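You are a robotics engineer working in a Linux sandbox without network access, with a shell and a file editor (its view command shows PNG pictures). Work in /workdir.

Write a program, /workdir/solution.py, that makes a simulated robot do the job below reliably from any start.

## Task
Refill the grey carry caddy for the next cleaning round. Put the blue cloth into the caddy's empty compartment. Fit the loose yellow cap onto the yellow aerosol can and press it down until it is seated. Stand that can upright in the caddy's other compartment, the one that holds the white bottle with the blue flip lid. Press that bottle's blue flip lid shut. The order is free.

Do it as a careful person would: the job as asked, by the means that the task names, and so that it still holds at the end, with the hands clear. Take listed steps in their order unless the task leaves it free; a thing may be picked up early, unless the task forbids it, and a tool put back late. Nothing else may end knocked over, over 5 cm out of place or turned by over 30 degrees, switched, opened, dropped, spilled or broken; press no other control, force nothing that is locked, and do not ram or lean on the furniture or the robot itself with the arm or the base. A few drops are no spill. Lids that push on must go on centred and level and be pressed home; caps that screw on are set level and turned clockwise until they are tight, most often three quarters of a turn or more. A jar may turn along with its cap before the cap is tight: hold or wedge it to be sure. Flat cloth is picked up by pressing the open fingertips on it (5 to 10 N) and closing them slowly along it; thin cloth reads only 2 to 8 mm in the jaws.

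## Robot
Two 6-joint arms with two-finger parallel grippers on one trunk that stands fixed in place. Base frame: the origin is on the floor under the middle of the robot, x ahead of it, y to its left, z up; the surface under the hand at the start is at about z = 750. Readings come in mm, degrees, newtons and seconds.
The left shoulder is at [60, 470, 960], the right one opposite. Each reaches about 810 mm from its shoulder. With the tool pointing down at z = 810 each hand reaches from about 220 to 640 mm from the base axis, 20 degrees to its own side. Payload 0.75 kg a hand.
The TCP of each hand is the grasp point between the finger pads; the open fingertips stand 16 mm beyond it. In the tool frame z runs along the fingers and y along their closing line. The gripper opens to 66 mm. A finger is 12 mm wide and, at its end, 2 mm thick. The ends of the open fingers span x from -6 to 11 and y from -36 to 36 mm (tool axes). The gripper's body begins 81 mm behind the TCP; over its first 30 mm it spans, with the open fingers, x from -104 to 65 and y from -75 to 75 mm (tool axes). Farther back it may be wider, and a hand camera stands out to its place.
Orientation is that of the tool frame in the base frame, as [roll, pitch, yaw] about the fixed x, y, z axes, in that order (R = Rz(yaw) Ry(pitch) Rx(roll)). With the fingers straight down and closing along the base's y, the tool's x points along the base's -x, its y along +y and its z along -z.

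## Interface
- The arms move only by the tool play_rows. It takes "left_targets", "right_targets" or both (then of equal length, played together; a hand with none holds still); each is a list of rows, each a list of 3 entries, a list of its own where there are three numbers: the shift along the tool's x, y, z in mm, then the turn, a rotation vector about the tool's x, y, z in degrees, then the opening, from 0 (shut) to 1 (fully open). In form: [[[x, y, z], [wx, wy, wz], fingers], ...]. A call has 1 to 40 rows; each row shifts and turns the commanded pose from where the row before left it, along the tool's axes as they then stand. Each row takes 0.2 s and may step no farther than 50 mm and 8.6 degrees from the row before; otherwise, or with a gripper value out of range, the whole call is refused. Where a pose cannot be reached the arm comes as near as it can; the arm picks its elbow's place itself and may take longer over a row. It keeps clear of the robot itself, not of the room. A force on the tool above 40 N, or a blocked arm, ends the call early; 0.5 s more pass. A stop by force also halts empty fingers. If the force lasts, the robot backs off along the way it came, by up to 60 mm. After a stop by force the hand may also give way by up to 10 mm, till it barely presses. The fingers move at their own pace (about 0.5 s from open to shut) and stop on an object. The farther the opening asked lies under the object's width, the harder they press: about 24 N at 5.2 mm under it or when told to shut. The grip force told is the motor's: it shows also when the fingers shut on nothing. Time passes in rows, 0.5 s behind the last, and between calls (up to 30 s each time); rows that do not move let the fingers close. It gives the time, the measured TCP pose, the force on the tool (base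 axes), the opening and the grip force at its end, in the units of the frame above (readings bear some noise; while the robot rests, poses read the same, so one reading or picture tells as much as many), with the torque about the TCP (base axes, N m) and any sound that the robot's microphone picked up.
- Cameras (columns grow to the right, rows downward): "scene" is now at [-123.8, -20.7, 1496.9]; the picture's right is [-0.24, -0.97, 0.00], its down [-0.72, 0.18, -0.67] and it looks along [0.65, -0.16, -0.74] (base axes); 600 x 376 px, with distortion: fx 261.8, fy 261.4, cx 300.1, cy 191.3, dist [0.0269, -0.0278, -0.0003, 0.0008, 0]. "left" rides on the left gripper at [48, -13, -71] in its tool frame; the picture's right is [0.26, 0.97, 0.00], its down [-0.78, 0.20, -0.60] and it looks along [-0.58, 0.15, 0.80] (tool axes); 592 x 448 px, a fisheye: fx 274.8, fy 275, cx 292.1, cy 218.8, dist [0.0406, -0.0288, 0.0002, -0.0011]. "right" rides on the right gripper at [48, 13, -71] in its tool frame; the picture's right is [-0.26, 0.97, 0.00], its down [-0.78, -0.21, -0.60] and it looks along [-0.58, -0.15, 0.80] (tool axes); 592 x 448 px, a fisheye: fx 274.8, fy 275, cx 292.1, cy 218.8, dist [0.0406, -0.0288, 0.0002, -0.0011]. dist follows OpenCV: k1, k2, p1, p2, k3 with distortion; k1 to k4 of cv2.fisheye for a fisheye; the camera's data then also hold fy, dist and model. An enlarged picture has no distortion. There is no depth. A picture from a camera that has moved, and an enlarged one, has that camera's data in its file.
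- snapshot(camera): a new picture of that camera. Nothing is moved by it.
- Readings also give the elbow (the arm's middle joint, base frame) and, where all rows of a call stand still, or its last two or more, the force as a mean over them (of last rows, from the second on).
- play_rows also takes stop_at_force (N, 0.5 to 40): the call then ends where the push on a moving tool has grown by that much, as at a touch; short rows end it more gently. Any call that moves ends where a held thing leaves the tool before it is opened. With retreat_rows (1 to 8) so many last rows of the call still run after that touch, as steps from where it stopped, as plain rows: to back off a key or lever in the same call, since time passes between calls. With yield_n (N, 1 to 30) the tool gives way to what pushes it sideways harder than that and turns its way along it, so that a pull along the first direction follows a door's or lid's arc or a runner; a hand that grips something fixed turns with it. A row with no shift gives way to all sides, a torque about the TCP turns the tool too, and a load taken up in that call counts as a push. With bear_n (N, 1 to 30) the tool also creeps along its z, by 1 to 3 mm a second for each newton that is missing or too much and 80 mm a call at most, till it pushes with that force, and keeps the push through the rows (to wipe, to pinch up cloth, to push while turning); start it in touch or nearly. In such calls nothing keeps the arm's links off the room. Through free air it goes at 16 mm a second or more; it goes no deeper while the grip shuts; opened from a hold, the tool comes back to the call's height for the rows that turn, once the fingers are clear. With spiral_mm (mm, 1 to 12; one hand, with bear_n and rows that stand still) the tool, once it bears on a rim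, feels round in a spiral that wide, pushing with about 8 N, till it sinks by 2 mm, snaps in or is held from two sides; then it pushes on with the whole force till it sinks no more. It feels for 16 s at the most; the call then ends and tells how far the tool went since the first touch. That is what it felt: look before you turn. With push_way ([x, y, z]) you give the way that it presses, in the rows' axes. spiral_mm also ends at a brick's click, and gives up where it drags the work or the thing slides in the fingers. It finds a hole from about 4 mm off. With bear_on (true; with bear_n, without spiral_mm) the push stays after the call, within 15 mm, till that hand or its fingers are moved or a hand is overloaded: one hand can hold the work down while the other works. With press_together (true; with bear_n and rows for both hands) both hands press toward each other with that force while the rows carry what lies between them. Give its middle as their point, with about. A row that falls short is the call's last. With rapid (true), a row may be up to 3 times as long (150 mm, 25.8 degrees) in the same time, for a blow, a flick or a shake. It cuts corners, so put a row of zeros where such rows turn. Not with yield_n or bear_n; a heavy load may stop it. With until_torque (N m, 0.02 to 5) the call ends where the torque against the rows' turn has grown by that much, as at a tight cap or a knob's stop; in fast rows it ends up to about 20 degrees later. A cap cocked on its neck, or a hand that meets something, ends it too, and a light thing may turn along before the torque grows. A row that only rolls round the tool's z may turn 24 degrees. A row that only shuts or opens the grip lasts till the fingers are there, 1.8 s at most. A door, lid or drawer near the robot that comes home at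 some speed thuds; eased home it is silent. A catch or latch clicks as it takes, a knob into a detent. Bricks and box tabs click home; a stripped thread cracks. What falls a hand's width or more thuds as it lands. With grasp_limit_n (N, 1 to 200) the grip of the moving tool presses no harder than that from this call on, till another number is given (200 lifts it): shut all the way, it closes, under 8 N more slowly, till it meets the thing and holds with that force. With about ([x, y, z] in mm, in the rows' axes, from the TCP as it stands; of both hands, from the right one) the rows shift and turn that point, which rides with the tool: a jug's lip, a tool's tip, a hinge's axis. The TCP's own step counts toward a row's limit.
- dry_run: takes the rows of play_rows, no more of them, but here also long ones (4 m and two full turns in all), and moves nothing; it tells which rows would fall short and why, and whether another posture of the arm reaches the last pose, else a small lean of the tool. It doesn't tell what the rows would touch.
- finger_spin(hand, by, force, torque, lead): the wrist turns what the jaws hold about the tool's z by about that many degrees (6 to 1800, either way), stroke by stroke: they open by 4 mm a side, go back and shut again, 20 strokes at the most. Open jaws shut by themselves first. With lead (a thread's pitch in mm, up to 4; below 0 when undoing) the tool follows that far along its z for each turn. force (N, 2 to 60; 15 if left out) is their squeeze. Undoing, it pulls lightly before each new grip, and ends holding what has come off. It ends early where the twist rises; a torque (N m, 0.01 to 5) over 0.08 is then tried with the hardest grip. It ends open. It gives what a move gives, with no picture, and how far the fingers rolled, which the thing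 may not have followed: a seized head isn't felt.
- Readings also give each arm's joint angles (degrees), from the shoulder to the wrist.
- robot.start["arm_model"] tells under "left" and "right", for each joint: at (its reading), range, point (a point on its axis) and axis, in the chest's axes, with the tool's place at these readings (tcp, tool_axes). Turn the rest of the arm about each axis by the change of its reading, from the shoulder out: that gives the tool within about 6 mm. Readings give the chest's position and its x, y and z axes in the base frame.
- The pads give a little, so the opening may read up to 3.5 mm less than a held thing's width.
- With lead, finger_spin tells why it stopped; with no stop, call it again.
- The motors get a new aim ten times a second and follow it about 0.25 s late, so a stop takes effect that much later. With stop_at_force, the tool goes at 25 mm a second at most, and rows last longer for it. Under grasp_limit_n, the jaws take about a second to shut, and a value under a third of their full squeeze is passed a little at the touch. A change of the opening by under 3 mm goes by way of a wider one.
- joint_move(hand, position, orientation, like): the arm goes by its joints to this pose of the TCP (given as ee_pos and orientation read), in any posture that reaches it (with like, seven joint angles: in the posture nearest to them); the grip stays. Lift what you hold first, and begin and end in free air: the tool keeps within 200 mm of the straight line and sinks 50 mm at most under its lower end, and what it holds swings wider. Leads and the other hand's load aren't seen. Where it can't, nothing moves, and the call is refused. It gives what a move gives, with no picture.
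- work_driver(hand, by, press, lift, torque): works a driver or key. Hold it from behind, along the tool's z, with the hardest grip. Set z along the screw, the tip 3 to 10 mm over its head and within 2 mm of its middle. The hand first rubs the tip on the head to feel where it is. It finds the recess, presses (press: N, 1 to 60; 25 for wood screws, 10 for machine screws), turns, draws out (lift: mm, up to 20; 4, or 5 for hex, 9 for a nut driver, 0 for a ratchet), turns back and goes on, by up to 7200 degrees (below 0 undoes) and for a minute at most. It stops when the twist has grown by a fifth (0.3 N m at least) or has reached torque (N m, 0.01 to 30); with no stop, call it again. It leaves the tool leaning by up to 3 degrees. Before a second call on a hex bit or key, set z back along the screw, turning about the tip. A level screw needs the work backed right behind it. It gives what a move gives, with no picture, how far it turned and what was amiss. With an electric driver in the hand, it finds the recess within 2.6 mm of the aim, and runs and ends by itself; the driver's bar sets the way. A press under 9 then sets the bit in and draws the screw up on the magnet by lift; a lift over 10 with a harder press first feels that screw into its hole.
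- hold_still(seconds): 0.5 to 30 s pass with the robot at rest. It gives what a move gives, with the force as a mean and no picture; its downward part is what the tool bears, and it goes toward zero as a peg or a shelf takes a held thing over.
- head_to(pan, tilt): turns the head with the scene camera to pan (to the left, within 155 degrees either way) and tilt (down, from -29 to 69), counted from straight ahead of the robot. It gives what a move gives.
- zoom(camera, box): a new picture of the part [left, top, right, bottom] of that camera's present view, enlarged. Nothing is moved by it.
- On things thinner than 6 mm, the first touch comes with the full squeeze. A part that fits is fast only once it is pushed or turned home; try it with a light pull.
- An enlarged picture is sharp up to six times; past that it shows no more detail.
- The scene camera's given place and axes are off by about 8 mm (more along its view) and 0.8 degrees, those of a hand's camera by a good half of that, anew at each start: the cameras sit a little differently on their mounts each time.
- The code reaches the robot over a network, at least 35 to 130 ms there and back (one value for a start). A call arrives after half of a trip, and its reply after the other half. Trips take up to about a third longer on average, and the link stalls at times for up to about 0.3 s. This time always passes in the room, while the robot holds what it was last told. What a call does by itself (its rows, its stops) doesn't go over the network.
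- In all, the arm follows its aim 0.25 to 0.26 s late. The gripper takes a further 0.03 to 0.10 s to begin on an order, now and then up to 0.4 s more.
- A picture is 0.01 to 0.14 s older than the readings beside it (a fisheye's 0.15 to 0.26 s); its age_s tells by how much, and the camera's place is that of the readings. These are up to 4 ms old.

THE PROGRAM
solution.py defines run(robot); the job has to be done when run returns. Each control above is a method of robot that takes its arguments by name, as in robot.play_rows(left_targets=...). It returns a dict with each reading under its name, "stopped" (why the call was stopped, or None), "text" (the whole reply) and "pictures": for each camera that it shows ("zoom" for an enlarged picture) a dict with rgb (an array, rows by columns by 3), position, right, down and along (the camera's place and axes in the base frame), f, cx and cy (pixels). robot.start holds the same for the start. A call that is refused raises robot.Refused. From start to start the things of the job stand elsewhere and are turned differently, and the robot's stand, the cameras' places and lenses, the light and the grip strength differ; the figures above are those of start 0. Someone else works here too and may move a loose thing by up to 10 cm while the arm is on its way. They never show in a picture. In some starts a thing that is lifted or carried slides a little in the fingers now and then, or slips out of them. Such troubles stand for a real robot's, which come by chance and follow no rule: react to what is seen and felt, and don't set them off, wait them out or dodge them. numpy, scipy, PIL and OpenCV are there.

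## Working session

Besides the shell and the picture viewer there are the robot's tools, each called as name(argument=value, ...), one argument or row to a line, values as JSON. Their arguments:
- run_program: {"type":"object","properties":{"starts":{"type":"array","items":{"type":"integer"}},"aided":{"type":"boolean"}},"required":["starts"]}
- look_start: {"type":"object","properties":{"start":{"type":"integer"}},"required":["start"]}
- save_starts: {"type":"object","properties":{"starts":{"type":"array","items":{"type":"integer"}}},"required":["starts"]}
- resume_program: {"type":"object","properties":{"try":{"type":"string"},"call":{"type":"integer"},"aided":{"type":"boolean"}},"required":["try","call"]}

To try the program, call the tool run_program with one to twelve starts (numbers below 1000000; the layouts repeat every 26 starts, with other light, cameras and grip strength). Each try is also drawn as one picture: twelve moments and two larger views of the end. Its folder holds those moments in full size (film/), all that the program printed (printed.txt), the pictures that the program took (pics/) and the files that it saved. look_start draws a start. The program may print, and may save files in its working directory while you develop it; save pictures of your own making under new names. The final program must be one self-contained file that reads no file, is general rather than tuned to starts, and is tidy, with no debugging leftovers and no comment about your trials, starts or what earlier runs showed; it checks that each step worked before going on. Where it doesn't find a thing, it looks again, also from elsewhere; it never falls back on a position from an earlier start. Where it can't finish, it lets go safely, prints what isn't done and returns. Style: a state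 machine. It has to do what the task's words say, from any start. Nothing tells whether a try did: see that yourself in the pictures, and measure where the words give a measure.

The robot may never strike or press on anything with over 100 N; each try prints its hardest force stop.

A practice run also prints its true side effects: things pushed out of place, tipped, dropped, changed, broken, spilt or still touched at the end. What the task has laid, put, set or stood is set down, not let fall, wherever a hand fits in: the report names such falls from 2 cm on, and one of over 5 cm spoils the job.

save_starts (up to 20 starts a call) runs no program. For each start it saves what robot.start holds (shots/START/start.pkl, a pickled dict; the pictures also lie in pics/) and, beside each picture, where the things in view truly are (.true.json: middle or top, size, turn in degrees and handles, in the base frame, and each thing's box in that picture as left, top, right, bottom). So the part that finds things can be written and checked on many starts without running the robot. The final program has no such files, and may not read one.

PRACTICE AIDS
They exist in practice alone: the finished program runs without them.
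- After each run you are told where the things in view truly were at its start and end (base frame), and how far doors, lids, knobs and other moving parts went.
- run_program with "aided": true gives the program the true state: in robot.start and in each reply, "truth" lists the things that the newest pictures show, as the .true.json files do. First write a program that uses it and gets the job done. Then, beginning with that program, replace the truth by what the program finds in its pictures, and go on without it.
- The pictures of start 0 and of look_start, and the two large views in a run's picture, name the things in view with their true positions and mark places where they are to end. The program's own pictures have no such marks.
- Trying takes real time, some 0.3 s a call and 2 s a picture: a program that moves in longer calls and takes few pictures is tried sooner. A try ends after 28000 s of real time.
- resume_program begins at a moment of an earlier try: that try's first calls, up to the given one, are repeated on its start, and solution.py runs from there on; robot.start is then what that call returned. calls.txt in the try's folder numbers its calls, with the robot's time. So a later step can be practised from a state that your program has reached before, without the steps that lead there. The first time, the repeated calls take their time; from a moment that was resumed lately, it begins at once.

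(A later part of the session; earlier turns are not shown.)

```bash
cd /workdir && cat src/d_*.py src/e_*.py
```

```text
# ---------------------------------------------------------------- finding the things

LEVEL = (25, 25, 4, 0.7, 0.7, 0.01)
LEANING = (25, 25, 12, 3.5, 3.5, 0.01)
COARSE = (9, 7, 5, 4, 3, 2)
LID_ANGLES = (0, 8, 20, 40, 60, 80, 100, 120, 140)


class Shape:
    """A thing's outline model, the cylinder that holds it, and the support at which a fit counts as found."""

    def __init__(self, name, model, radius, low, high, support):
        self.name, self.model, self.radius, self.low, self.high, self.support = name, model, radius, low, high, support

    def extent(self, pose, margin=0.0):
        rim = np.array([heading(a) for a in range(0, 360, 20)]) * (self.radius + margin)
        return pose.place(np.concatenate([rim + UP * self.low, rim + UP * self.high, [UP * (self.high + min(margin, 12))]]))

    def shown_by(self, fit):
        return fit.support >= self.support and fit.visible >= 0.3

    def obstacle(self, pose):
        return lambda points: cylinder_distance(pose.local(points) - UP * self.low, self.radius, self.high - self.low)


CAP = Shape("cap", cap_model, CAP_RADIUS, 0, CAP_HEIGHT, 0.55)
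CAN = Shape("can", can_model, CAN_RADIUS, 0, CAN_HEIGHT, 0.48)
CAPPED_CAN = Shape("capped can", capped_can_model, CAP_RADIUS, 0, CAP_SEAT + CAP_HEIGHT, 0.55)
SEATED_CAP = Shape("seated cap", seated_cap_model, CAP_RADIUS, CAP_SEAT, CAP_SEAT + CAP_HEIGHT, 0.55)
BOTTLE = Shape("bottle", None, 42, -COLLAR_TOP, 10, None)
CADDY = Shape("caddy", caddy_model, 215, 90, 150, 0.5)


def flip_top(angle):
    return Shape("bottle's flip top", flip_top_model(angle), 45, -COLLAR_HEIGHT, 45, 0.55)


def candidates(view, model, middle, radius, count, lean=(0, 0, 0)):
    """The likeliest poses of the model within `radius` of `middle`, at that height and turned like it, if the camera
    leans by this rotation vector."""
    places, scores, tile = [], [], min(40.0, radius)
    middle = turned_about(view.pose.p, turn(lean)) @ middle
    shifts = level_grid(tile, 4.0) @ turn(lean).T
    for centre in level_grid(radius - tile, 2 * tile) @ turn(lean).T:
        places.append(middle.p + centre + shifts)
        scores.append(outline_scores(view, model, middle.shifted(centre), shifts, 3.0))
    places, scores = np.concatenate(places), np.concatenate(scores)
    return [Pose(places[i], middle.R) for i in peaks(scores, places, count, 10.0)]


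def ranked_fits(view, model, guesses, spread):
    """The distinct fits that grow from these guesses, the best first."""
    fits = sorted((refine([view], model, guess, spread, COARSE) for guess in guesses), key=lambda fit: -fit.support)
    return [fit for i, fit in enumerate(fits) if all(norm(fit.pose.p - better.pose.p) > 6 for better in fits[:i])]


def polished(view, model, guess, spread):
    """The best of the fits that start at the guess and a little to its sides, nearer and farther."""
    across, _, along = view.pose.R.T
    ray = unit(guess.p - view.pose.p)
    depth = min(3.0 * spread[2], 0.02 * norm(guess.p - view.pose.p))
    shifts = [ray * depth * d + 4.0 * (across * a + np.cross(along, across) * b)
              for d in (0, -1, 1) for a, b in ((0, 0), (1, 0), (-1, 0), (0, 1), (0, -1))]
    return max((refine([view], model, guess.shifted(shift), spread, prior=guess) for shift in shifts),
               key=lambda fit: fit.support * min(fit.visible, 0.6))


def measure(camera, shape, guess, spread):
    """Fits the thing in a close picture of where it is thought to be."""
    return polished(camera.close(shape.extent(guess, 14)), shape.model, guess, spread)


def find(camera, shape, middle, radius, spread):
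    """The thing's pose within about `radius` of `middle`, or None; a wide spread also tries the camera leaning."""
    def worth(fit):
        return fit.support - (angle_between(fit.pose.axis, middle.axis) / 25) ** 2

    wide = camera.close(shape.extent(middle, radius))
    guesses = candidates(wide, shape.model, middle, radius, 8)
    for azimuth in range(0, 360, 60) if spread is LEANING else ():
        guesses += candidates(wide, shape.model, middle, radius, 2, heading(azimuth) * 6)
    fits = []
    for rough in sorted(ranked_fits(wide, shape.model, guesses, spread), key=worth, reverse=True)[:3]:
        if rough.support > 0.6 * shape.support and all(worth(fit) < shape.support + 0.12 for fit in fits):
            fits += filter(shape.shown_by, [measure(camera, shape, rough.pose, spread)])
    return max(fits, key=worth).pose if fits else None


def find_flip_top(camera, middle, radius, spread):
    """The pose of the bottle's collar within about `radius` of `middle` and the angle of its lid, or None."""
    wide = camera.close(flip_top(0).extent(middle, radius))
    rough = [fit for model in map(flip_top_model, (0, 60, 120))
             for fit in ranked_fits(wide, model, candidates(wide, model, middle, radius, 3), spread)]
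    if not rough:
        return None
    guess = max(rough, key=lambda fit: fit.support).pose
    view = camera.close(flip_top(0).extent(guess, 8))
    fits = {angle: refine([view], flip_top_model(angle), guess, spread, COARSE + (1.5, 1)) for angle in LID_ANGLES}
    angle = max(fits, key=lambda a: fits[a].support)
    return (fits[angle].pose, angle) if flip_top(angle).shown_by(fits[angle]) else None


def on_table(pose):
    return Pose((*pose.p[:2], TABLE_Z))


def level_map(view, middle, yaw, half_x, half_y, step):
    """The picture laid out on the level plane through `middle`: points, colours, and which are in view."""
    x, y = np.meshgrid(np.arange(-half_x, half_x + 1, step), np.arange(-half_y, half_y + 1, step), indexing="ij")
    points = middle + x[..., None] * heading(yaw) + y[..., None] * heading(yaw + 90)
    return (points,) + view.sample(points)


def caddy_candidates(view, middle, radius, count):
    """Poses at which straight edges run where the caddy's four rims and its handle would be."""
    step, found = 3.0, []
    nx, ny = int(round((CADDY_HALF_WIDTH - 3) / step)), int(round((CADDY_HALF_LENGTH - 3) / step))
    for yaw in np.arange(-45.0, 45.1, 2.5):
        layers = []
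        for height in (RIM_HEIGHT, HANDLE_HEIGHT):
            points, rgb, seen = level_map(view, middle + UP * height, yaw, radius + 135, radius + 186, step)
            layers.append((brightness(rgb), seen))

        def lines(layer, axis, length, band):
            image, seen = layers[layer]
            smooth = cv2.blur(image, (7, 1) if axis == 0 else (1, 7))
            sides = np.stack([np.roll(smooth, band, axis), np.roll(smooth, -band, axis)])
            edge = np.clip((smooth - sides.min(axis=0)) / 0.12, 0, 1) * seen * np.roll(seen, band, axis)
            edge *= np.clip((smooth - sides.mean(axis=0)) / 0.06, 0, 1)
            size = int(length / step) | 1
            return cv2.blur(edge.astype(np.float32), (size, 1) if axis == 0 else (1, size), borderType=cv2.BORDER_CONSTANT)

        long_side, short_side, handle = lines(0, 0, 290, 2), lines(0, 1, 190, 2), lines(1, 0, 180, 3)
        parts = [np.roll(long_side, s * nx, 0) for s in (-1, 1)] + [np.roll(short_side, s * ny, 1) for s in (-1, 1)]
        parts = [cv2.dilate(part, np.ones((3, 3), np.uint8)) + 0.3 * part for part in parts + [handle]]
        score = np.prod(np.array(parts) + 0.15, axis=0)[nx:-nx, ny:-ny]
        best = np.unravel_index(np.argmax(score), score.shape)
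        place = points[nx:-nx, ny:-ny][best] - UP * HANDLE_HEIGHT
        found.append((float(score[best]), Pose(place, turn(UP * yaw))))
    return [pose for _, pose in sorted(found, key=lambda item: -item[0])[:count]]


def cloth_points(view, middle, yaw, half_x, half_y):
    """The places, 3 mm apart on the level plane through `middle`, at which patches of the cloth's colour show."""
    points, rgb, seen = level_map(view, middle, yaw, half_x, half_y, 3.0)
    mask = cv2.morphologyEx((is_cloth(rgb) & seen).astype(np.uint8), cv2.MORPH_OPEN, np.ones((3, 3), np.uint8))
    _, labels, stats, _ = cv2.connectedComponentsWithStats(mask)
    return points[(mask > 0) & (stats[labels, cv2.CC_STAT_AREA] > 30)]


def box_corners(middle, half_x, half_y, half_z=0.0):
    return np.array([middle + (x * half_x, y * half_y, z * half_z) for x in (-1, 1) for y in (-1, 1) for z in (-1, 1)])


# ---------------------------------------------------------------- the robot

class Setback(Exception):
    """A step did not work out."""


class Link:
    """The robot, with its newest readings and the sounds that it has heard."""

    def __init__(self, robot):
        self.robot, self.state, self.sounds = robot, robot.start, []

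    def call(self, name, **arguments):
        try:
            reply = getattr(self.robot, name)(**arguments)
        except self.robot.Refused as refusal:
            raise Setback(f"{name} was refused: {refusal}") from refusal
        if "left_ee_pos" in reply:
            self.state = reply
        self.sounds += [line for line in reply["text"].splitlines() if line.startswith("heard")]
        return reply

    def heard_latch(self):
        return any("snap" in line or "click" in line for line in self.sounds)


class Camera:
    """Takes whole and enlarged pictures; subclasses tell where the camera truly is."""

    def __init__(self, link, name):
        picture = link.state["pictures"][name]
        self.link, self.name, self.lens, self.cast = link, name, Lens(picture), colour_cast(picture)

    def whole(self):
        picture = self.link.call("snapshot", camera=self.name)["pictures"][self.name]
        self.cast = colour_cast(picture)
        return self.view(picture)

    def close(self, points):
        """An enlarged picture that holds these points, as far as they are in sight."""
        uv, size = self.lens.project(self.pose().local(points)), self.lens.size
        low, high = np.clip(uv.min(axis=0), 0, size), np.clip(uv.max(axis=0), 0, size)
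        if np.all(high - low > 0.6 * size):
            return self.whole()
        half = np.minimum(np.maximum(high - low, size / 6), size) / 2
        middle = np.clip((low + high) / 2, half, size - half)
        box = [int(v) for v in np.concatenate([middle - half, middle + half])]
        return self.view(self.link.call("zoom", camera=self.name, box=box)["pictures"]["zoom"])


class SceneCamera(Camera):
    """The head's camera; `screen` holds the points of a thing that may stand in front of what is looked for."""

    def __init__(self, link):
        super().__init__(link, "scene")
        self.read, self.correction = camera_pose(link.state["pictures"]["scene"]), Pose(vec(0, 0, 0))
        self.screen = None

    def pose(self):
        return self.correction @ self.read

    def view(self, picture):
        self.read = camera_pose(picture)
        blind = [] if self.screen is None else [shadow(self.pose().local(self.screen))]
        return View(picture, self.cast, self.pose(), blind)

    def level_by(self, thing):
        """Corrects the camera's pose by a large thing that truly stands on the table; gives its corrected pose."""
        eye = self.pose()
        fix = turned_about(eye.p, turn_onto(thing.axis, UP))
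        fix = fix.shifted(eye.axis * (TABLE_Z - fix.place(thing.p)[2]) / eye.axis[2])
        self.correction = fix @ self.correction
        return fix @ thing


class HandCamera(Camera):
    """A hand's camera; `load` holds the points (tool frame) of a held thing that hides what lies behind it."""

    def __init__(self, link, arm):
        super().__init__(link, arm.side)
        self.arm, self.tool, self.load, self.trust = arm, arm.read, None, 0.0
        self.told_mount = self.mount = arm.read.inverse() @ camera_pose(link.state["pictures"][arm.side])

    def pose(self):
        return self.arm.pose @ self.mount

    def view(self, picture):
        self.tool = self.arm.believed(camera_pose(picture) @ self.told_mount.inverse())
        blind = finger_shadows(self.mount, self.arm.gap)
        if self.load is not None:
            blind.append(shadow(self.mount.local(self.load)))
        return View(picture, self.cast, self.tool @ self.mount, blind)

    def calibrate(self):
        """Finds where the camera sits on the hand from the look of the open fingers, unless that is well known."""
        if self.trust > 0.75:
            return
        model, origin = fingers_model(self.arm.gap), Pose(vec(0, 0, 0))
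        tips = [TIP + vec(x, y, z) for x in (-20, 18) for y in (-48, 48) for z in (-8, 0)]
        views = [self.whole(), self.close(self.arm.pose.place(tips))]
        for view in views:
            view.pose, view.blind = self.told_mount, []
        shifts = np.concatenate([level_grid(14, 1) + UP * z for z in range(-16, 17, 2)])
        guess = origin.shifted(shifts[np.argmax(outline_scores(views[0], model, origin, shifts, 1.0))])
        fit = refine(views, model, guess, (6, 6, 6, 0.4, 0.4, 0.4), (3, 2, 1, 1, 0.6), origin)
        if fit.support > max(self.trust, 0.4):
            self.mount, self.trust = fit.pose.inverse() @ self.told_mount, fit.support


class Arm:
    """One arm. Its `pose` is the read one, turned by the lean that its camera has shown the readings to miss.

    Each joint trails its command by a `sag` and by a `slack`, which friction keeps within a band."""

    BAND = vec(0.25, 1.6, 0.75, 0.2, 0.3, 0.3)

    def __init__(self, link, side):
        self.link, self.side = link, side
        model = link.robot.start["arm_model"][side]
        shoulder, elbow, wrist = (vec(*model["point"][joint]) for joint in (1, 3, 5))
        self.shoulder = shoulder + link.state["chest position"]
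        self.upper, self.fore, self.hand = norm(elbow - shoulder), norm(wrist - elbow), norm(model["tcp"] - wrist)
        self.lean, self.opening = np.eye(3), 1.0
        self.command, self.sag, self.slack = self.read, np.zeros(6), np.zeros(6)
        self.camera = HandCamera(link, self)

    @property
    def read(self):
        state = self.link.state
        return Pose(state[self.side + "_ee_pos"],
                    Rotation.from_euler("xyz", state[self.side + "_orientation"], degrees=True).as_matrix())

    @property
    def pose(self):
        return self.believed(self.read)

    @property
    def tip(self):
        return self.pose.place(TIP)

    @property
    def gap(self):
        return float(self.link.state[self.side + "_finger_gap"])

    @property
    def force(self):
        return vec(*self.link.state[self.side + "_contact_force"])

    def believed(self, read):
        return Pose(read.p, self.lean @ read.R)

    def unleaned(self, pose):
        return Pose(pose.p, self.lean.T @ pose.R)

    def level_by(self, thing):
        """Corrects the lean by a thing that was just seen and truly stands upright; gives its corrected pose."""
        fix = turned_about(self.camera.tool.p, turn_onto(thing.axis, UP))
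        self.lean = fix.R @ self.lean
        return fix @ thing

    def joints(self, pose):
        """Pan, upper arm's dip, elbow's fold, forearm's roll, wrist's bend and hand's roll at this pose."""
        reach = pose.p - pose.axis * self.hand - self.shoulder
        cosine = (reach @ reach - self.upper ** 2 - self.fore ** 2) / (2 * self.upper * self.fore)
        fold = np.arccos(np.clip(cosine, -1, 1))
        dip = -np.arctan2(reach[2], norm(reach[:2])) - np.arctan2(self.fore * np.sin(fold), self.upper + self.fore * np.cos(fold))
        pan, dip, fold = azimuth_of(reach), np.degrees(dip), np.degrees(fold)
        m = (turn(UP * pan) @ turn(LEFT * (dip + fold))).T @ pose.R @ turn(LEFT * -90)
        wrist = np.arctan2([m[1, 0], np.hypot(m[0, 1], m[0, 2]), m[0, 1]], [-m[2, 0], m[0, 0], m[0, 2]])
        return np.concatenate([[pan, dip, fold], np.degrees(wrist)])

    def links(self, joints):
        """The elbow's and the wrist's places and the tool's pose at these joint angles."""
        pan, dip, fold, roll, bend, spin = joints
        upper = turn(UP * pan) @ turn(LEFT * dip)
        fore = upper @ turn(LEFT * fold)
        axes = fore @ turn(AHEAD * roll) @ turn(LEFT * bend) @ turn(AHEAD * spin) @ turn(LEFT * 90)
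        elbow = self.shoulder + upper[:, 0] * self.upper
        wrist = elbow + fore[:, 0] * self.fore
        return elbow, wrist, Pose(wrist + axes[:, 2] * self.hand, axes)

    def play(self, rows, **options):
        reply = self.link.call("play_rows", **{self.side + "_targets": rows}, **options)
        if reply["stopped"] or "bear_n" in options:
            self.rebase()
        return reply

    def rebase(self):
        self.command, self.sag, self.slack = self.read, np.zeros(6), np.zeros(6)

    def drive(self, commands, rest=1, **options):
        """Plays the commanded poses, one a row where the limits of a row allow it."""
        rows = []
        for command in commands:
            for pose in between(self.command, command, 48.0, 8.3):
                step = self.command.inverse() @ pose
                rows.append([step.p.tolist(), turn_vector(step.R).tolist(), self.opening])
                self.command = pose
        rows += [[[0, 0, 0], [0, 0, 0], self.opening]] * rest
        for first in range(0, len(rows), 40):
            reply = self.play(rows[first:first + 40], **options)
            if reply["stopped"]:
                break
        return reply

    def lead(self, targets, step, start=None):
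        """Leads the hand along straight lines through the targets, with the command ahead by the joints' lag."""
        pose, commands = self.read if start is None else self.unleaned(start), []
        angles = self.joints(pose)
        for target in targets:
            path = between(pose, self.unleaned(target), step, min(6.5, step / 3.5))
            for pose in path:
                change = wrap(self.joints(pose) - angles)
                angles = angles + change
                self.slack = np.where(np.abs(change) * len(path) > 0.04, np.sign(change) * self.BAND / 2, self.slack)
                commands.append(self.links(angles + self.sag + self.slack)[2])
        return self.drive(commands)

    def move(self, *targets, step=30.0):
        """Moves through free air."""
        reply = self.lead(targets, step)
        if reply["stopped"]:
            raise Setback(f"the {self.side} arm was stopped: {reply['stopped']}")
        if norm(targets[-1].p - self.pose.p) > 25:
            self.rebase()
            raise Setback(f"the {self.side} arm fell short of its aim")
        self.sag = wrap(self.joints(self.command) - self.joints(self.read)) - self.slack

    def swing(self, target):
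        """Travels far, turning each joint evenly, and never lower than where it begins or ends."""
        start, end = self.joints(self.read), self.joints(self.unleaned(target))
        shares = np.linspace(0, 1, 2 + int(np.abs(end - start).max() / 25))[1:-1]
        via = [self.believed(self.links(start + (end - start) * share)[2]) for share in shares]
        lowest = min(self.pose.p[2], target.p[2])
        self.move(*[pose.shifted(UP * max(lowest - pose.p[2], 0)) for pose in via], target)

    def settle(self, target, tolerance=1.0, step=12.0, tries=4):
        """Moves until the readings are at the target."""
        for _ in range(tries):
            if norm(target.p - self.pose.p) < tolerance and norm(turn_vector(target.R @ self.pose.R.T)) < 0.6 * tolerance:
                return
            self.move(target, step=step)

    def set_fingers(self, opening, steps=1, **options):
        values = np.linspace(self.opening, opening, steps + 1)[1:]
        self.opening = float(opening)
        return self.play([[[0, 0, 0], [0, 0, 0], float(v)] for v in values], **options)


def between(start, end, step, turn_step):
    """Evenly spaced poses that lead from start to end."""
    shift, rotation = end.p - start.p, turn_vector(end.R @ start.R.T)
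    count = int(np.ceil(max(norm(shift) / step, norm(rotation) / turn_step, 1.0)))
    return [Pose(start.p + shift * share, turn(rotation * share) @ start.R) for share in np.arange(1, count + 1) / count]


def hand_at(place, axes, point=TIP):
    """The tool pose with these axes that has this point of the tool frame at the place."""
    return Pose(place - axes @ point, axes)


def carrying(held, place, azimuth):
    """The tool pose, facing this way, that stands the held thing upright at the place."""
    axes = tool_axes(azimuth)
    return hand_at(place, turn_onto(axes @ held.axis, UP) @ axes, held.p)
```

```bash
cd /workdir && cat src/f_*.py src/g_*.py
```

```text
# ---------------------------------------------------------------- choosing how to hold the hand

HAND_BOXES = [((-27, 22), (-75, 75), (-113, -81)), ((22, 66), (-26, 0), (-100, -60)),
              ((-104, -27), (-22, 22), (-158, -104)), ((-30, 36), (-28, 28), (-235, -113))]
STAND_EDGE, STAND_TOP, COLUMN_RADIUS = 175.0, 835.0, 70.0


def hand_points(arm, gap):
    """Points on the hand's body, cameras and fingers, in the tool frame."""
    points = []
    for box in HAND_BOXES:
        ticks = [np.linspace(low, high, 2 + (high - low) // 20) for low, high in box]
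        points.append(np.stack(np.meshgrid(*ticks), axis=-1).reshape(-1, 3) * (1, 1 if arm.side == "left" else -1, 1))
    for side in (-1, 1):
        front, rear, outer, front_run, rear_run = finger_edges(gap, side)
        runs = np.arange(0, 91, 10)[:, None]
        points += [outer + runs * front_run, rear + runs * rear_run, rear + runs * front_run * (-1, 1, 1)]
    return np.concatenate(points)


def caddy_obstacle(caddy):
    def distance(points):
        x, y, z = np.moveaxis(caddy.local(points), -1, 0)
        corner = CADDY_CORNER - RIM_BAND / 2 - WALL_SLOPE * (RIM_HEIGHT - np.clip(z, 0, RIM_HEIGHT))
        a, b = np.abs(x) - CADDY_HALF_WIDTH + CADDY_CORNER, np.abs(y) - CADDY_HALF_LENGTH + CADDY_CORNER
        ring = np.hypot(np.maximum(a, 0), np.maximum(b, 0)) + np.minimum(np.maximum(a, b), 0) - corner
        walls = np.hypot(ring, np.maximum(z - RIM_HEIGHT, 0)) - RIM_BAND / 2
        over = np.maximum(z - divider_height(y), 0) * np.where(np.abs(y) > HANDLE_HALF_LENGTH, 0.65, 1.0)
        divider = np.linalg.norm([x, over, np.maximum(np.abs(y) - CADDY_HALF_LENGTH, 0)], axis=0) - DIVIDER_HALF
        return np.minimum(walls, divider)
    return distance


def robot_obstacle(arm):
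    """The robot's own stand and the column of this arm."""
    def distance(points):
        stand = np.hypot(np.maximum(points[:, 0] - STAND_EDGE, 0), np.maximum(points[:, 2] - STAND_TOP, 0))
        return np.minimum(stand, cylinder_distance(points - arm.shoulder * (1, 1, 0), COLUMN_RADIUS, arm.shoulder[2] + 60))
    return distance


def comfort(arm, pose):
    """By how many degrees the pose keeps the arm from its limits and from a straight elbow or wrist."""
    read = arm.unleaned(pose)
    _, dip, fold, roll, bend, spin = arm.joints(read)
    out = norm((read.p - read.axis * arm.hand - arm.shoulder)[:2])
    return min(-12 - dip, 0.75 * (fold - 34), 150 - fold, 120 - abs(roll), bend - 12, 120 - bend, 165 - abs(spin), (out - 110) / 3)


def merit(arm, route, body, obstacles):
    """How much room (mm) the body has along the route and how easy that is for the arm; below 0 it won't do."""
    poses = route[:1] + [pose for a, b in zip(route, route[1:]) for pose in between(a, b, 25.0, 12.0)]
    ease = min(comfort(arm, pose) for pose in poses)
    if ease < 0:
        return ease - 100
    points = np.concatenate([pose.place(body) for pose in poses])
    room = min(float(obstacle(points).min()) for obstacle in obstacles + [robot_obstacle(arm)])
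    return room - 3 if room < 3 else min(room, 30) + 0.25 * min(room, 60) + min(ease, 15)


def choose(options, rate, cost):
    """The option whose merit, less its cost, is greatest."""
    rated = [(rate(*option), option) for option in options]
    usable = [(value - cost(*option), option) for value, option in rated if value >= 0]
    if not usable:
        raise Setback("there is no room for the hand")
    return max(usable)[1]


# ---------------------------------------------------------------- handling things

PARK = {"left": Pose((280, 500, 1130), tool_axes(0)), "right": Pose((250, -500, 1150), tool_axes(0))}
LOOKOUTS = {"left": [((270, 330, 1130), -35), ((340, 420, 1130), 20), ((390, 180, 1110), -90)],
            "right": [((270, -400, 1130), 10), ((340, -230, 1130), 50)]}
CLEAR_Z = {"left": 1005.0, "right": 1030.0}
GRIPS = {CAP: (31.0, TIP - UP * 7), CAPPED_CAN: (148.0, TIP - UP * 11)}
HOVER, STRIDE = 115.0, 2.5
HELD = (6, 6, 8, 4, 4, 4)
NEAR = (10, 10, 6, 1.5, 1.5, 0.01)
UPRIGHT = (8, 8, 4, 0.25, 0.25, 0.01)


def raised(arm, pose):
    """The pose, lifted until the fingertips clear everything on the table."""
    return pose.shifted(UP * max(CLEAR_Z[arm.side] - pose.place(TIP)[2], 0.0))


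def backed(pose, distance):
    return pose.shifted(-pose.axis * distance)


def radial(arm, place):
    return azimuth_of(place - arm.shoulder)


def grasp_pose(shape, thing, axes):
    height, point = GRIPS[shape]
    return hand_at(thing.place(UP * height), axes, point)


def approach(arm, pose):
    """The way to this pose from a high one that shows its place aslant, the last stretch along the fingers."""
    hover = backed(pose, HOVER)
    return [raised(arm, hover.shifted(pose.R[:, 0] * 80 * pose.axis[2] ** 2)), hover, pose]


class Hand(Arm):
    """An arm that handles things: `held` is the pose of what it holds (tool frame), `way_back` leads to where it
    took that from, and `way_out` is the pose by which it leaves a tight place."""

    def __init__(self, link, side):
        super().__init__(link, side)
        self.held = self.way_back = self.way_out = self.sighted = None

    def rise(self):
        way_out, self.way_out = self.way_out, None
        if way_out is not None:
            self.move(way_out, step=12.0)
        if self.tip[2] < CLEAR_Z[self.side] - 10:
            self.move(raised(self, self.pose), step=20.0)

    def park(self):
        self.rise()
        self.lean = np.eye(3)
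        if self.opening < 1:
            self.set_fingers(1.0)
        if norm(self.pose.p - PARK[self.side].p) > 25:
            self.swing(PARK[self.side])

    def sink(self, aim, depth):
        """Leads the hand down past `aim` in short strides; after each, gives the push and whether the hand is held up."""
        base, heights = self.force[2], [self.pose.p[2]]
        for travel in np.arange(STRIDE, depth + 1, STRIDE):
            if self.lead([aim.shifted(-UP * travel)], 5.0, aim.shifted(UP * (STRIDE - travel)))["stopped"]:
                raise Setback(f"the {self.side} arm was stopped on its way down")
            heights.append(self.pose.p[2])
            lag = heights[-1] - aim.p[2] + travel
            yield self.force[2] - base, len(heights) > 4 and heights[-5] - heights[-1] < STRIDE and lag > 2 * STRIDE

    def press(self, aim, depth, force):
        """Presses down past `aim`; tells whether a latch was heard or the hand came to a stand with that force."""
        return any(self.link.heard_latch() or (stalled and push > force) or push > force + 10
                   for push, stalled in self.sink(aim, depth))

    def close_in(self, shape, thing, aim, stand_off):
        """Nears the pose `aim(thing)` in stages, each steered by the hand's camera; gives the thing's pose."""
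        self.swing(approach(self, aim(thing))[0])
        self.camera.calibrate()
        for distance, radius, leeway, spread in ((HOVER, 130, 35, LEANING), (stand_off, 40, 16, NEAR), (0, 20, 9, UPRIGHT)):
            seen = find(self.camera, shape, thing, radius, spread)
            if seen is None:
                raise Setback(f"the {shape.name} is not where it was seen")
            seen = self.level_by(seen)
            shift = norm((aim(seen).p - aim(thing).p)[:2])
            if distance == HOVER:
                sighted, self.sighted = self.sighted, seen
                if sighted is not None and norm((seen.p - sighted.p)[:2]) < 20:
                    leeway *= 2
            if shift > leeway:
                raise Setback(f"the {shape.name} is now {shift:.0f} mm from where it was seen")
            thing, self.way_out = seen, backed(aim(seen), HOVER)
            self.settle(backed(aim(thing), distance), 3.0 if distance == HOVER else 1.5, 15.0 if distance else 9.0)
        return thing

    def take(self, shape, thing, axes, lift):
        """Grips a standing thing and lifts it."""
        def aim(pose):
            return grasp_pose(shape, pose, axes)

        thing = self.close_in(shape, thing, aim, 42 if shape is CAP else 66)
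        fit = measure(self.camera, shape, thing, UPRIGHT)
        if fit.support < 0.45 or norm(aim(fit.pose).p - aim(thing).p) > 7:
            raise Setback(f"the {shape.name} is not between the fingers")
        self.settle(aim(fit.pose), 2.5)
        self.set_fingers(0.8, 2)
        self.set_fingers(0.0)
        if not self.grips():
            raise Setback(f"the fingers missed the {shape.name}")
        self.held, self.way_out = self.pose.inverse() @ fit.pose, None
        self.way_back = [self.pose.shifted(UP * lift), self.pose]
        self.move(self.way_back[0], step=16.0)

    def grips(self):
        return abs(self.gap - 2 * CAN_RADIUS) < 4 and self.opening == 0

    def weigh_up(self, shape):
        """Measures anew, with the hand's camera, how the held thing sits in the fingers."""
        guess, self.camera.load = self.pose @ self.held, None
        if not self.grips():
            raise Setback(f"the {shape.name} has left the fingers")
        for slide in (0, 8, 16):
            fit = measure(self.camera, shape, guess.shifted(-UP * slide), HELD)
            if shape.shown_by(fit):
                self.held = self.camera.tool.inverse() @ fit.pose
                self.camera.load = shape.extent(self.held, 1.0)
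                return
        raise Setback(f"the {shape.name} has shifted in the fingers")

    def let_go(self):
        self.lead([self.pose], 10.0)
        self.set_fingers(0.75)
        self.set_fingers(1.0, 3)
        self.held = self.way_back = self.camera.load = None
        self.way_out = backed(self.pose, 70.0)

    def set_down(self, pose, margin):
        """Lowers the held thing until it stands, within `margin` of this pose of the hand, and lets go."""
        above = pose.shifted(UP * margin)
        self.move(above, step=8.0)
        if not any(stalled or push > 20 for push, stalled in self.sink(above, 2 * margin + 15)):
            raise Setback("nothing was felt under the held thing")
        self.let_go()

    def put_back(self):
        """Frees the hand: what it still holds goes back to where it was taken from."""
        if self.way_back is not None and self.grips():
            high, low = self.way_back
            self.move(self.pose.shifted(UP * max(high.p[2] + 10 - self.pose.p[2], 0)), high, step=15.0)
            self.set_down(low, 25)
        elif self.side == "left":
            self.set_fingers(1.0)
        self.held = self.way_back = self.camera.load = None
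```

```bash
cd /workdir && cat src/h_*.py
```

```text
# ---------------------------------------------------------------- the job

LID_PATH = [(63, -45, 30), (63, 0, 8), (55, 0, 10), (30, 0, 32), (18, 0, 34), (6, 0, 29), (-1, 0, 22)]
CLOTH_PATH = [(-90, 325), (-55, 300), (-55, 190), (-68, 135), (-68, 70)]
CAN_SPOTS = [(66, 118), (62, 100), (60, 70), (60, 30)]
CAN_LIFT, CAP_OVER = RIM_HEIGHT + 22, CAN_HEIGHT + 17
TRIES, SETBACKS = 7, 16


class Job:
    """The job as a state machine: each state is a method that gives the next state, or None at the end."""

    def __init__(self, robot):
        self.link = Link(robot)
        self.scene, self.left, self.right = SceneCamera(self.link), Hand(self.link, "left"), Hand(self.link, "right")
        self.parts = {"the flip lid is not pressed shut": self.check_lid,
                      "the cloth is not in the empty compartment": self.check_cloth,
                      "the can does not stand capped in the caddy": self.check_can}
        self.undone, self.tries = set(self.parts), dict.fromkeys(self.parts, 0)
        self.caddy = self.top = self.lid_angle = self.cloth = self.can = self.cap = self.can_spot = None
        self.lid_pressed = self.cap_pressed = False
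        self.facing = self.looks = 0

    def run(self):
        state, setbacks = self.survey, 0
        while state is not None:
            try:
                state = state()
            except Setback as setback:
                print(f"Setback in {state.__name__}: {setback}.")
                setbacks += 1
                state = self.recover if setbacks < SETBACKS else self.give_up
        for part in self.undone:
            print(f"Not done: {part}.")

    # -- states that look and decide

    def survey(self):
        """With the hands clear, checks each part of the job and goes on with the first that is still open."""
        for hand in (self.right, self.left):
            hand.park()
        self.caddy = self.find_caddy()
        for part, check in self.parts.items():
            if self.tries[part] > TRIES:
                continue
            self.undone.add(part)
            self.tries[part] += 1
            state = check()
            if state is None:
                self.undone.discard(part)
                self.tries[part] -= 1
            elif self.tries[part] <= TRIES:
                return state
        return None

    def recover(self):
        for hand in (self.left, self.right):
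            hand.put_back()
        return self.survey

    def give_up(self):
        for hand in (self.left, self.right):
            for step in (hand.put_back, hand.park):
                try:
                    step()
                except Setback as setback:
                    print(f"Setback in clearing the {hand.side} hand: {setback}.")

    def viewpoints(self, hand):
        """The cameras to look with: first the head's, then the hand's from several places."""
        yield self.scene
        for place, azimuth in LOOKOUTS[hand.side]:
            hand.swing(Pose(place, tool_axes(azimuth)))
            hand.camera.calibrate()
            yield hand.camera

    def find_caddy(self):
        if self.caddy is not None:
            fit = measure(self.scene, CADDY, self.caddy, (25, 25, 4, 0.5, 0.5, 4))
            if fit.support > 0.65:
                return Pose((*fit.pose.p[:2], TABLE_Z), turn(UP * fit.pose.yaw))
        for pan, tilt in ((0, 52), (-15, 46), (15, 58)):
            self.link.call("head_to", pan=pan, tilt=tilt)
            whole = self.scene.whole()
            guesses = caddy_candidates(whole, vec(400, -50, TABLE_Z), 200, 6)
            for rough in ranked_fits(whole, caddy_model, guesses, (25, 25, 8, 0.7, 0.7, 4))[:3]:
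                fit = measure(self.scene, CADDY, rough.pose, (25, 25, 12, 1, 1, 4))
                if CADDY.shown_by(fit):
                    return self.scene.level_by(fit.pose)
        raise Setback("the caddy was not found")

    def check_lid(self):
        middle = Pose(self.caddy.place((COMPARTMENT_X, -60, COLLAR_TOP)), self.caddy.R)
        for camera in self.viewpoints(self.right):
            spread = (25, 25, 4, 0.7, 0.7, 12) if camera is self.scene else (25, 25, 12, 3.5, 3.5, 12)
            found = find_flip_top(camera, middle, 100, spread)
            if found is not None:
                self.top, self.lid_angle = found
                return None if self.lid_pressed and self.lid_angle <= 8 else self.shut_lid
        raise Setback("the bottle's flip top was not found")

    def see_cloth(self, camera):
        """Where the cloth shows within the rim of the near compartment, and where (on the table) outside it."""
        middle = vec(380, -280, TABLE_Z)
        view = camera.close(box_corners(middle + UP * 60, 280, 480, 60))
        points = cloth_points(view, middle, 0.0, 330, 510)
        eye = view.pose.p
        x, y, _ = self.caddy.local(eye + (points - eye) * (1 - RIM_HEIGHT / (eye[2] - TABLE_Z))).T
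        within = (x > -CADDY_HALF_WIDTH) & (x < 25) & (np.abs(y) < CADDY_HALF_LENGTH)
        return points[within], points[~within]

    def check_cloth(self):
        for camera in self.viewpoints(self.right):
            inside, self.cloth = self.see_cloth(camera)
            if len(self.cloth) > 30:
                return self.pick_cloth
            if len(inside) > 150:
                return None
        raise Setback("the cloth was not found")

    def check_can(self):
        if self.can_spot is not None:
            spot = Pose(self.caddy.place((*self.can_spot, CADDY_FLOOR)))
            if find(self.scene, SEATED_CAP, spot, 40, LEVEL) is not None:
                return None
        for camera in self.viewpoints(self.left):
            can = self.find_on_table(camera, CAPPED_CAN)
            if can is not None and SEATED_CAP.shown_by(measure(camera, SEATED_CAP, can, NEAR)):
                self.can = on_table(can)
                return self.pick_can if self.cap_pressed else self.press_cap
            can = self.find_on_table(camera, CAN)
            cap = can and self.find_on_table(camera, CAP, CAN.extent(can, 1))
            if cap is not None:
                self.can, self.cap = on_table(can), on_table(cap)
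                return self.pick_cap
        raise Setback("the can and its cap were not found standing on the table")

    def find_on_table(self, camera, shape, behind=None):
        self.scene.screen = behind
        pose = find(camera, shape, Pose((370, 230, TABLE_Z)), 240, LEVEL if camera is self.scene else LEANING)
        self.scene.screen = None
        return pose

    # -- the flip lid

    def shut_lid(self):
        """Sweeps the lid over with the shut fingertips and presses it home.

        The hand leans to the side and rises with the lid's end, so that this cannot jam under it and tip the bottle."""
        hand, top, shape = self.right, self.top, flip_top(self.lid_angle)

        def axes(side, tilt):
            return turn(heading(top.yaw) * side) @ tool_axes(top.yaw, tilt)

        def route(*leans):
            return [hand_at(top.place(place), axes(*leans), TIP + AHEAD * 5) for place in LID_PATH]

        leans = choose([(side, tilt) for side in (45, 50, 55) for tilt in range(-10, 21, 5)],
                       lambda *o: merit(hand, route(*o), hand_points(hand, 0), [caddy_obstacle(self.caddy)]),
                       lambda side, tilt: 0.2 * side + 1.1 * tilt)
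        hand.swing(hand_at(top.p + UP * 25, axes(*leans), vec(-20, 0, 110)))
        hand.camera.calibrate()
        for radius in (50, 16):
            seen = find(hand.camera, shape, top, radius, (25, 25, 12, 3, 3, 8))
            if seen is None:
                raise Setback("the bottle's flip top is not where it was seen")
            top = hand.level_by(seen)
            hand.settle(hand_at(top.p + UP * 10, axes(*leans), vec(-15, 0, 80)), 6.0)
        hand.set_fingers(0.0)
        beside, behind, *sweep = route(*leans)
        hand.move(beside, step=15.0)
        hand.settle(behind, 2.5, 10.0)
        self.link.sounds.clear()
        hand.move(*sweep, step=5.0)
        if hand.pose.p[2] > sweep[-1].p[2] + 9:
            raise Setback("the flip lid did not go down")
        self.lid_pressed = hand.press(sweep[-1], 38, 14)
        return self.survey

    # -- the cloth

    def pick_cloth(self):
        """Presses the open fingertips on the cloth's middle, closes them slowly and lifts it."""
        hand, cloth = self.right, self.cloth
        middle = vec(*cv2.minAreaRect(cloth[:, :2].astype(np.float32))[0], TABLE_Z + 3)
        middle = cloth[np.argmin(np.linalg.norm(cloth - middle, axis=1))]

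        def route(azimuth):
            return approach(hand, hand_at(middle + UP * 20, tool_axes(azimuth)))

        azimuth, = choose([(a,) for a in range(0, 181, 15)],
                          lambda a: merit(hand, route(a), hand_points(hand, 66), [caddy_obstacle(self.caddy)]),
                          lambda a: 0.1 * abs(a - 90))
        high, _, low = route(azimuth)
        hand.swing(high)
        hand.settle(low, 3.0, 25.0)
        seen = self.see_cloth(self.scene)[1]
        if np.sum(cKDTree(cloth).query(seen)[0] > 12) > 0.03 * len(cloth):
            raise Setback("the cloth has moved")
        for _ in range(5):
            height = hand.tip[2]
            hand.set_fingers(1.0, 8, bear_n=7)
            if height - hand.tip[2] < 3:
                break
        hand.set_fingers(0.0, 14, bear_n=7)
        hand.move(hand.pose.shifted(UP * 40), step=10.0)
        self.check_cloth_held()
        hand.move(hand.pose.shifted(UP * (TABLE_Z + CLOTH_PATH[0][1] - hand.tip[2])), step=18.0)
        self.check_cloth_held()
        return self.stow_cloth

    def check_cloth_held(self):
        if self.right.gap < 1.0:
            raise Setback("the cloth is not in the fingers")

    def stow_cloth(self):
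        """Lowers the hanging cloth along the divider into the near compartment."""
        hand = self.right

        def route(azimuth, lean, along):
            axes = tool_axes(self.caddy.yaw + azimuth, -lean)
            return [hand_at(self.caddy.place((x, along, z)), axes) for x, z in CLOTH_PATH]

        def plan():
            return route(*choose([(a, t, y) for a in (150, 165, 180) for t in (8, 14, 20) for y in (-70, -35, 0)],
                                 lambda *o: merit(hand, route(*o), hand_points(hand, 33), [caddy_obstacle(self.caddy)]),
                                 lambda a, t, y: 0.03 * abs(y)))

        self.caddy = self.find_caddy()
        over, *down = plan()
        hand.move(over, step=22.0)
        hand.way_out = down[2]
        hand.move(*down, step=12.0)
        self.check_cloth_held()
        hand.set_fingers(0.5, 3)
        hand.move(*down[-2:0:-1], step=12.0)
        hand.way_out = None
        return self.survey

    # -- the cap

    def pick_cap(self):
        hand, cap = self.left, self.cap
        obstacles = [CAN.obstacle(self.can), caddy_obstacle(self.caddy)]
        body = np.concatenate([hand_points(hand, 66), np.linspace(hand.camera.mount.p, TIP, 12)])
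        lift, ahead = CAN_HEIGHT + 40, radial(hand, cap.p)

        def rate(azimuth, tilt):
            pose = grasp_pose(CAP, cap, tool_axes(azimuth, tilt))
            return merit(hand, approach(hand, pose) + [pose.shifted(UP * lift)], body, obstacles)

        axes = tool_axes(*choose([(ahead + a, t) for a in range(-150, 151, 10) for t in (8, 16, 24, 32)], rate,
                                 lambda a, t: 0.04 * abs(a - ahead) + 0.7 * t))
        hand.take(CAP, cap, axes, lift)
        hand.weigh_up(CAP)
        self.looks = 0
        return self.bring_cap

    def bring_cap(self):
        """Carries the cap to the can's side, from where the hand's camera finds the can."""
        hand, can = self.left, self.can
        self.looks += 1
        if self.looks > 4:
            raise Setback("the cap could not be brought over the can")

        def route(azimuth):
            over = carrying(hand.held, can.p + UP * CAP_OVER, azimuth)
            beside = hand_at(can.p + UP * LABEL_HIGH, over.R, vec(4, -70, 112))
            beside = beside.shifted(UP * max(over.p[2] + 15 - beside.p[2], 0))
            return [hand.pose.shifted(UP * max(over.p[2] - hand.pose.p[2], 0)), beside, over,
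                    over.shifted(UP * (CAP_SEAT - CAP_OVER))]

        ahead = radial(hand, can.p)
        self.facing, = choose([(ahead + a,) for a in range(-90, 91, 10)],
                              lambda a: merit(hand, route(a), hand_points(hand, 56), []), lambda a: 0.08 * abs(a - ahead))
        hand.move(*route(self.facing)[:2], step=22.0)
        hand.weigh_up(CAP)
        seen = find(hand.camera, CAN, can, 140, LEANING)
        if seen is None:
            raise Setback("the can is not where it was seen")
        self.can = hand.level_by(seen)
        return self.fit_cap if norm(self.can.p - can.p) < 50 else self.bring_cap

    def fit_cap(self):
        """Centres the held cap over the can by the hand's camera and presses it down till it snaps on."""
        hand = self.left

        def over(z, beyond=0):
            return carrying(hand.held, self.can.p + UP * z + heading(self.facing) * beyond, self.facing)

        for z, beyond, leeway in ((CAP_OVER, 12, 16), (CAP_OVER - 10, 0, 8), (CAP_SEAT + 18, 0, 5)):
            hand.settle(over(z, beyond), 1.5 + beyond / 4)
            hand.weigh_up(CAP)
            fit = measure(hand.camera, CAN, self.can, (10, 10, 2.5, 1.0, 1.0, 0.01))
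            if not CAN.shown_by(fit) or norm(fit.pose.place(UP * CAP_SEAT) - self.can.place(UP * CAP_SEAT)) > leeway:
                return self.bring_cap
            self.can = hand.level_by(fit.pose)
        self.link.sounds.clear()
        hand.settle(over(CAP_SEAT + 11), 1.2)
        hand.press(over(CAP_SEAT + 11), 35, 17)
        self.cap_pressed = self.link.heard_latch()
        hand.let_go()
        return self.survey

    def press_cap(self):
        """Presses a cap that lies loose on the can home with the shut fingertips."""
        hand, ahead = self.left, radial(self.left, self.can.p)

        def aim(can, azimuth, tilt):
            return hand_at(can.place(UP * (CAP_SEAT + CAP_HEIGHT + 18)), tool_axes(azimuth, tilt))

        facing_way = choose([(ahead + a, t) for a in range(-60, 61, 20) for t in (8, 16, 24, 32)],
                            lambda a, t: merit(hand, approach(hand, aim(self.can, a, t)), hand_points(hand, 66), []),
                            lambda a, t: 0.05 * abs(a - ahead) + 0.4 * t)
        can = hand.close_in(SEATED_CAP, self.can, lambda pose: aim(pose, *facing_way), 30)
        hand.set_fingers(0.0)
        self.link.sounds.clear()
        self.cap_pressed = hand.press(aim(can, *facing_way), 50, 22)
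        return self.survey

    # -- the can

    def can_route(self, held, azimuth, spot):
        """The tool poses that bring the held can over the caddy's end and down into its far compartment."""
        x, y = spot
        places = (x, CADDY_HALF_LENGTH + 50, CAN_LIFT), (x, y + 10, CAN_LIFT), (x, y, 70), (x, y, CADDY_FLOOR)
        return [carrying(held, self.caddy.place(place), self.caddy.yaw + azimuth) for place in places]

    def plan_can(self, held):
        """The merit, the hand's heading and the spot of the best way to stand the can in the caddy."""
        hand = self.left
        obstacles = [caddy_obstacle(self.caddy)]
        if self.top is not None:
            obstacles.append(BOTTLE.obstacle(self.top))
        body = hand_points(hand, 66)

        def rate(azimuth, spot):
            route = self.can_route(held, azimuth, spot)
            return min(merit(hand, route + [backed(route[-1], 70)], body, obstacles),
                       merit(hand, route, CAPPED_CAN.extent(held), obstacles) + 8)
        return max((rate(azimuth, spot), azimuth, spot) for azimuth in range(-110, -69, 5) for spot in CAN_SPOTS)

    def pick_can(self):
        hand, can = self.left, self.can
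        body = hand_points(hand, 66)
        holds = {tilt: grasp_pose(CAPPED_CAN, can, tool_axes(0, tilt)).inverse() @ can for tilt in (35, 42, 49, 56, 63, 70)}
        plans = {tilt: self.plan_can(held) for tilt, held in holds.items()}

        def rate(azimuth, tilt):
            pose = grasp_pose(CAPPED_CAN, can, tool_axes(azimuth, tilt))
            route = approach(hand, pose) + [pose.shifted(UP * CAN_LIFT), self.can_route(holds[tilt], *plans[tilt][1:])[0]]
            values = merit(hand, route, body, [caddy_obstacle(self.caddy)]), plans[tilt][0]
            return values[0] + 2 * values[1] if min(values) >= 0 else -1

        axes = tool_axes(*choose([(a, t) for a in range(-170, 61, 10) for t in plans], rate,
                                 lambda a, t: 0.04 * abs(a + 70) + 0.3 * t))
        hand.take(CAPPED_CAN, can, axes, CAN_LIFT)
        return self.stand_can

    def stand_can(self):
        """Brings the held can into the far compartment, steered by the head's camera, and stands it there."""
        hand = self.left
        self.caddy = self.find_caddy()
        value, azimuth, spot = self.plan_can(hand.held)
        if value < 0:
            raise Setback("there is no room for the hand at the caddy")

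        def route():
            return self.can_route(hand.held, azimuth, spot)

        hand.move(route()[0], step=18.0)
        self.sight_can(CAPPED_CAN, 40, (20, 20, 12, 4, 0.1, 0.01))
        hand.settle(route()[0], 4.0)
        if norm(self.caddy.p - self.find_caddy().p) > 6:
            raise Setback("the caddy has moved")
        hand.settle(route()[1], 4.0)
        self.sight_can(SEATED_CAP, 20, (20, 20, 2, 0.1, 0.1, 0.01))
        hand.move(route()[2], step=10.0)
        self.can_spot = spot
        hand.set_down(route()[3], 14)
        return self.survey

    def sight_can(self, shape, radius, spread):
        """Corrects the pose of the held can by the head's camera, which sees it together with the caddy."""
        hand = self.left
        seen = find(self.scene, shape, hand.pose @ hand.held, radius, spread)
        if seen is None or not hand.grips():
            raise Setback("the can was not seen in the fingers")
        hand.held = hand.pose.inverse() @ seen


def run(robot):
    Job(robot).run()
```

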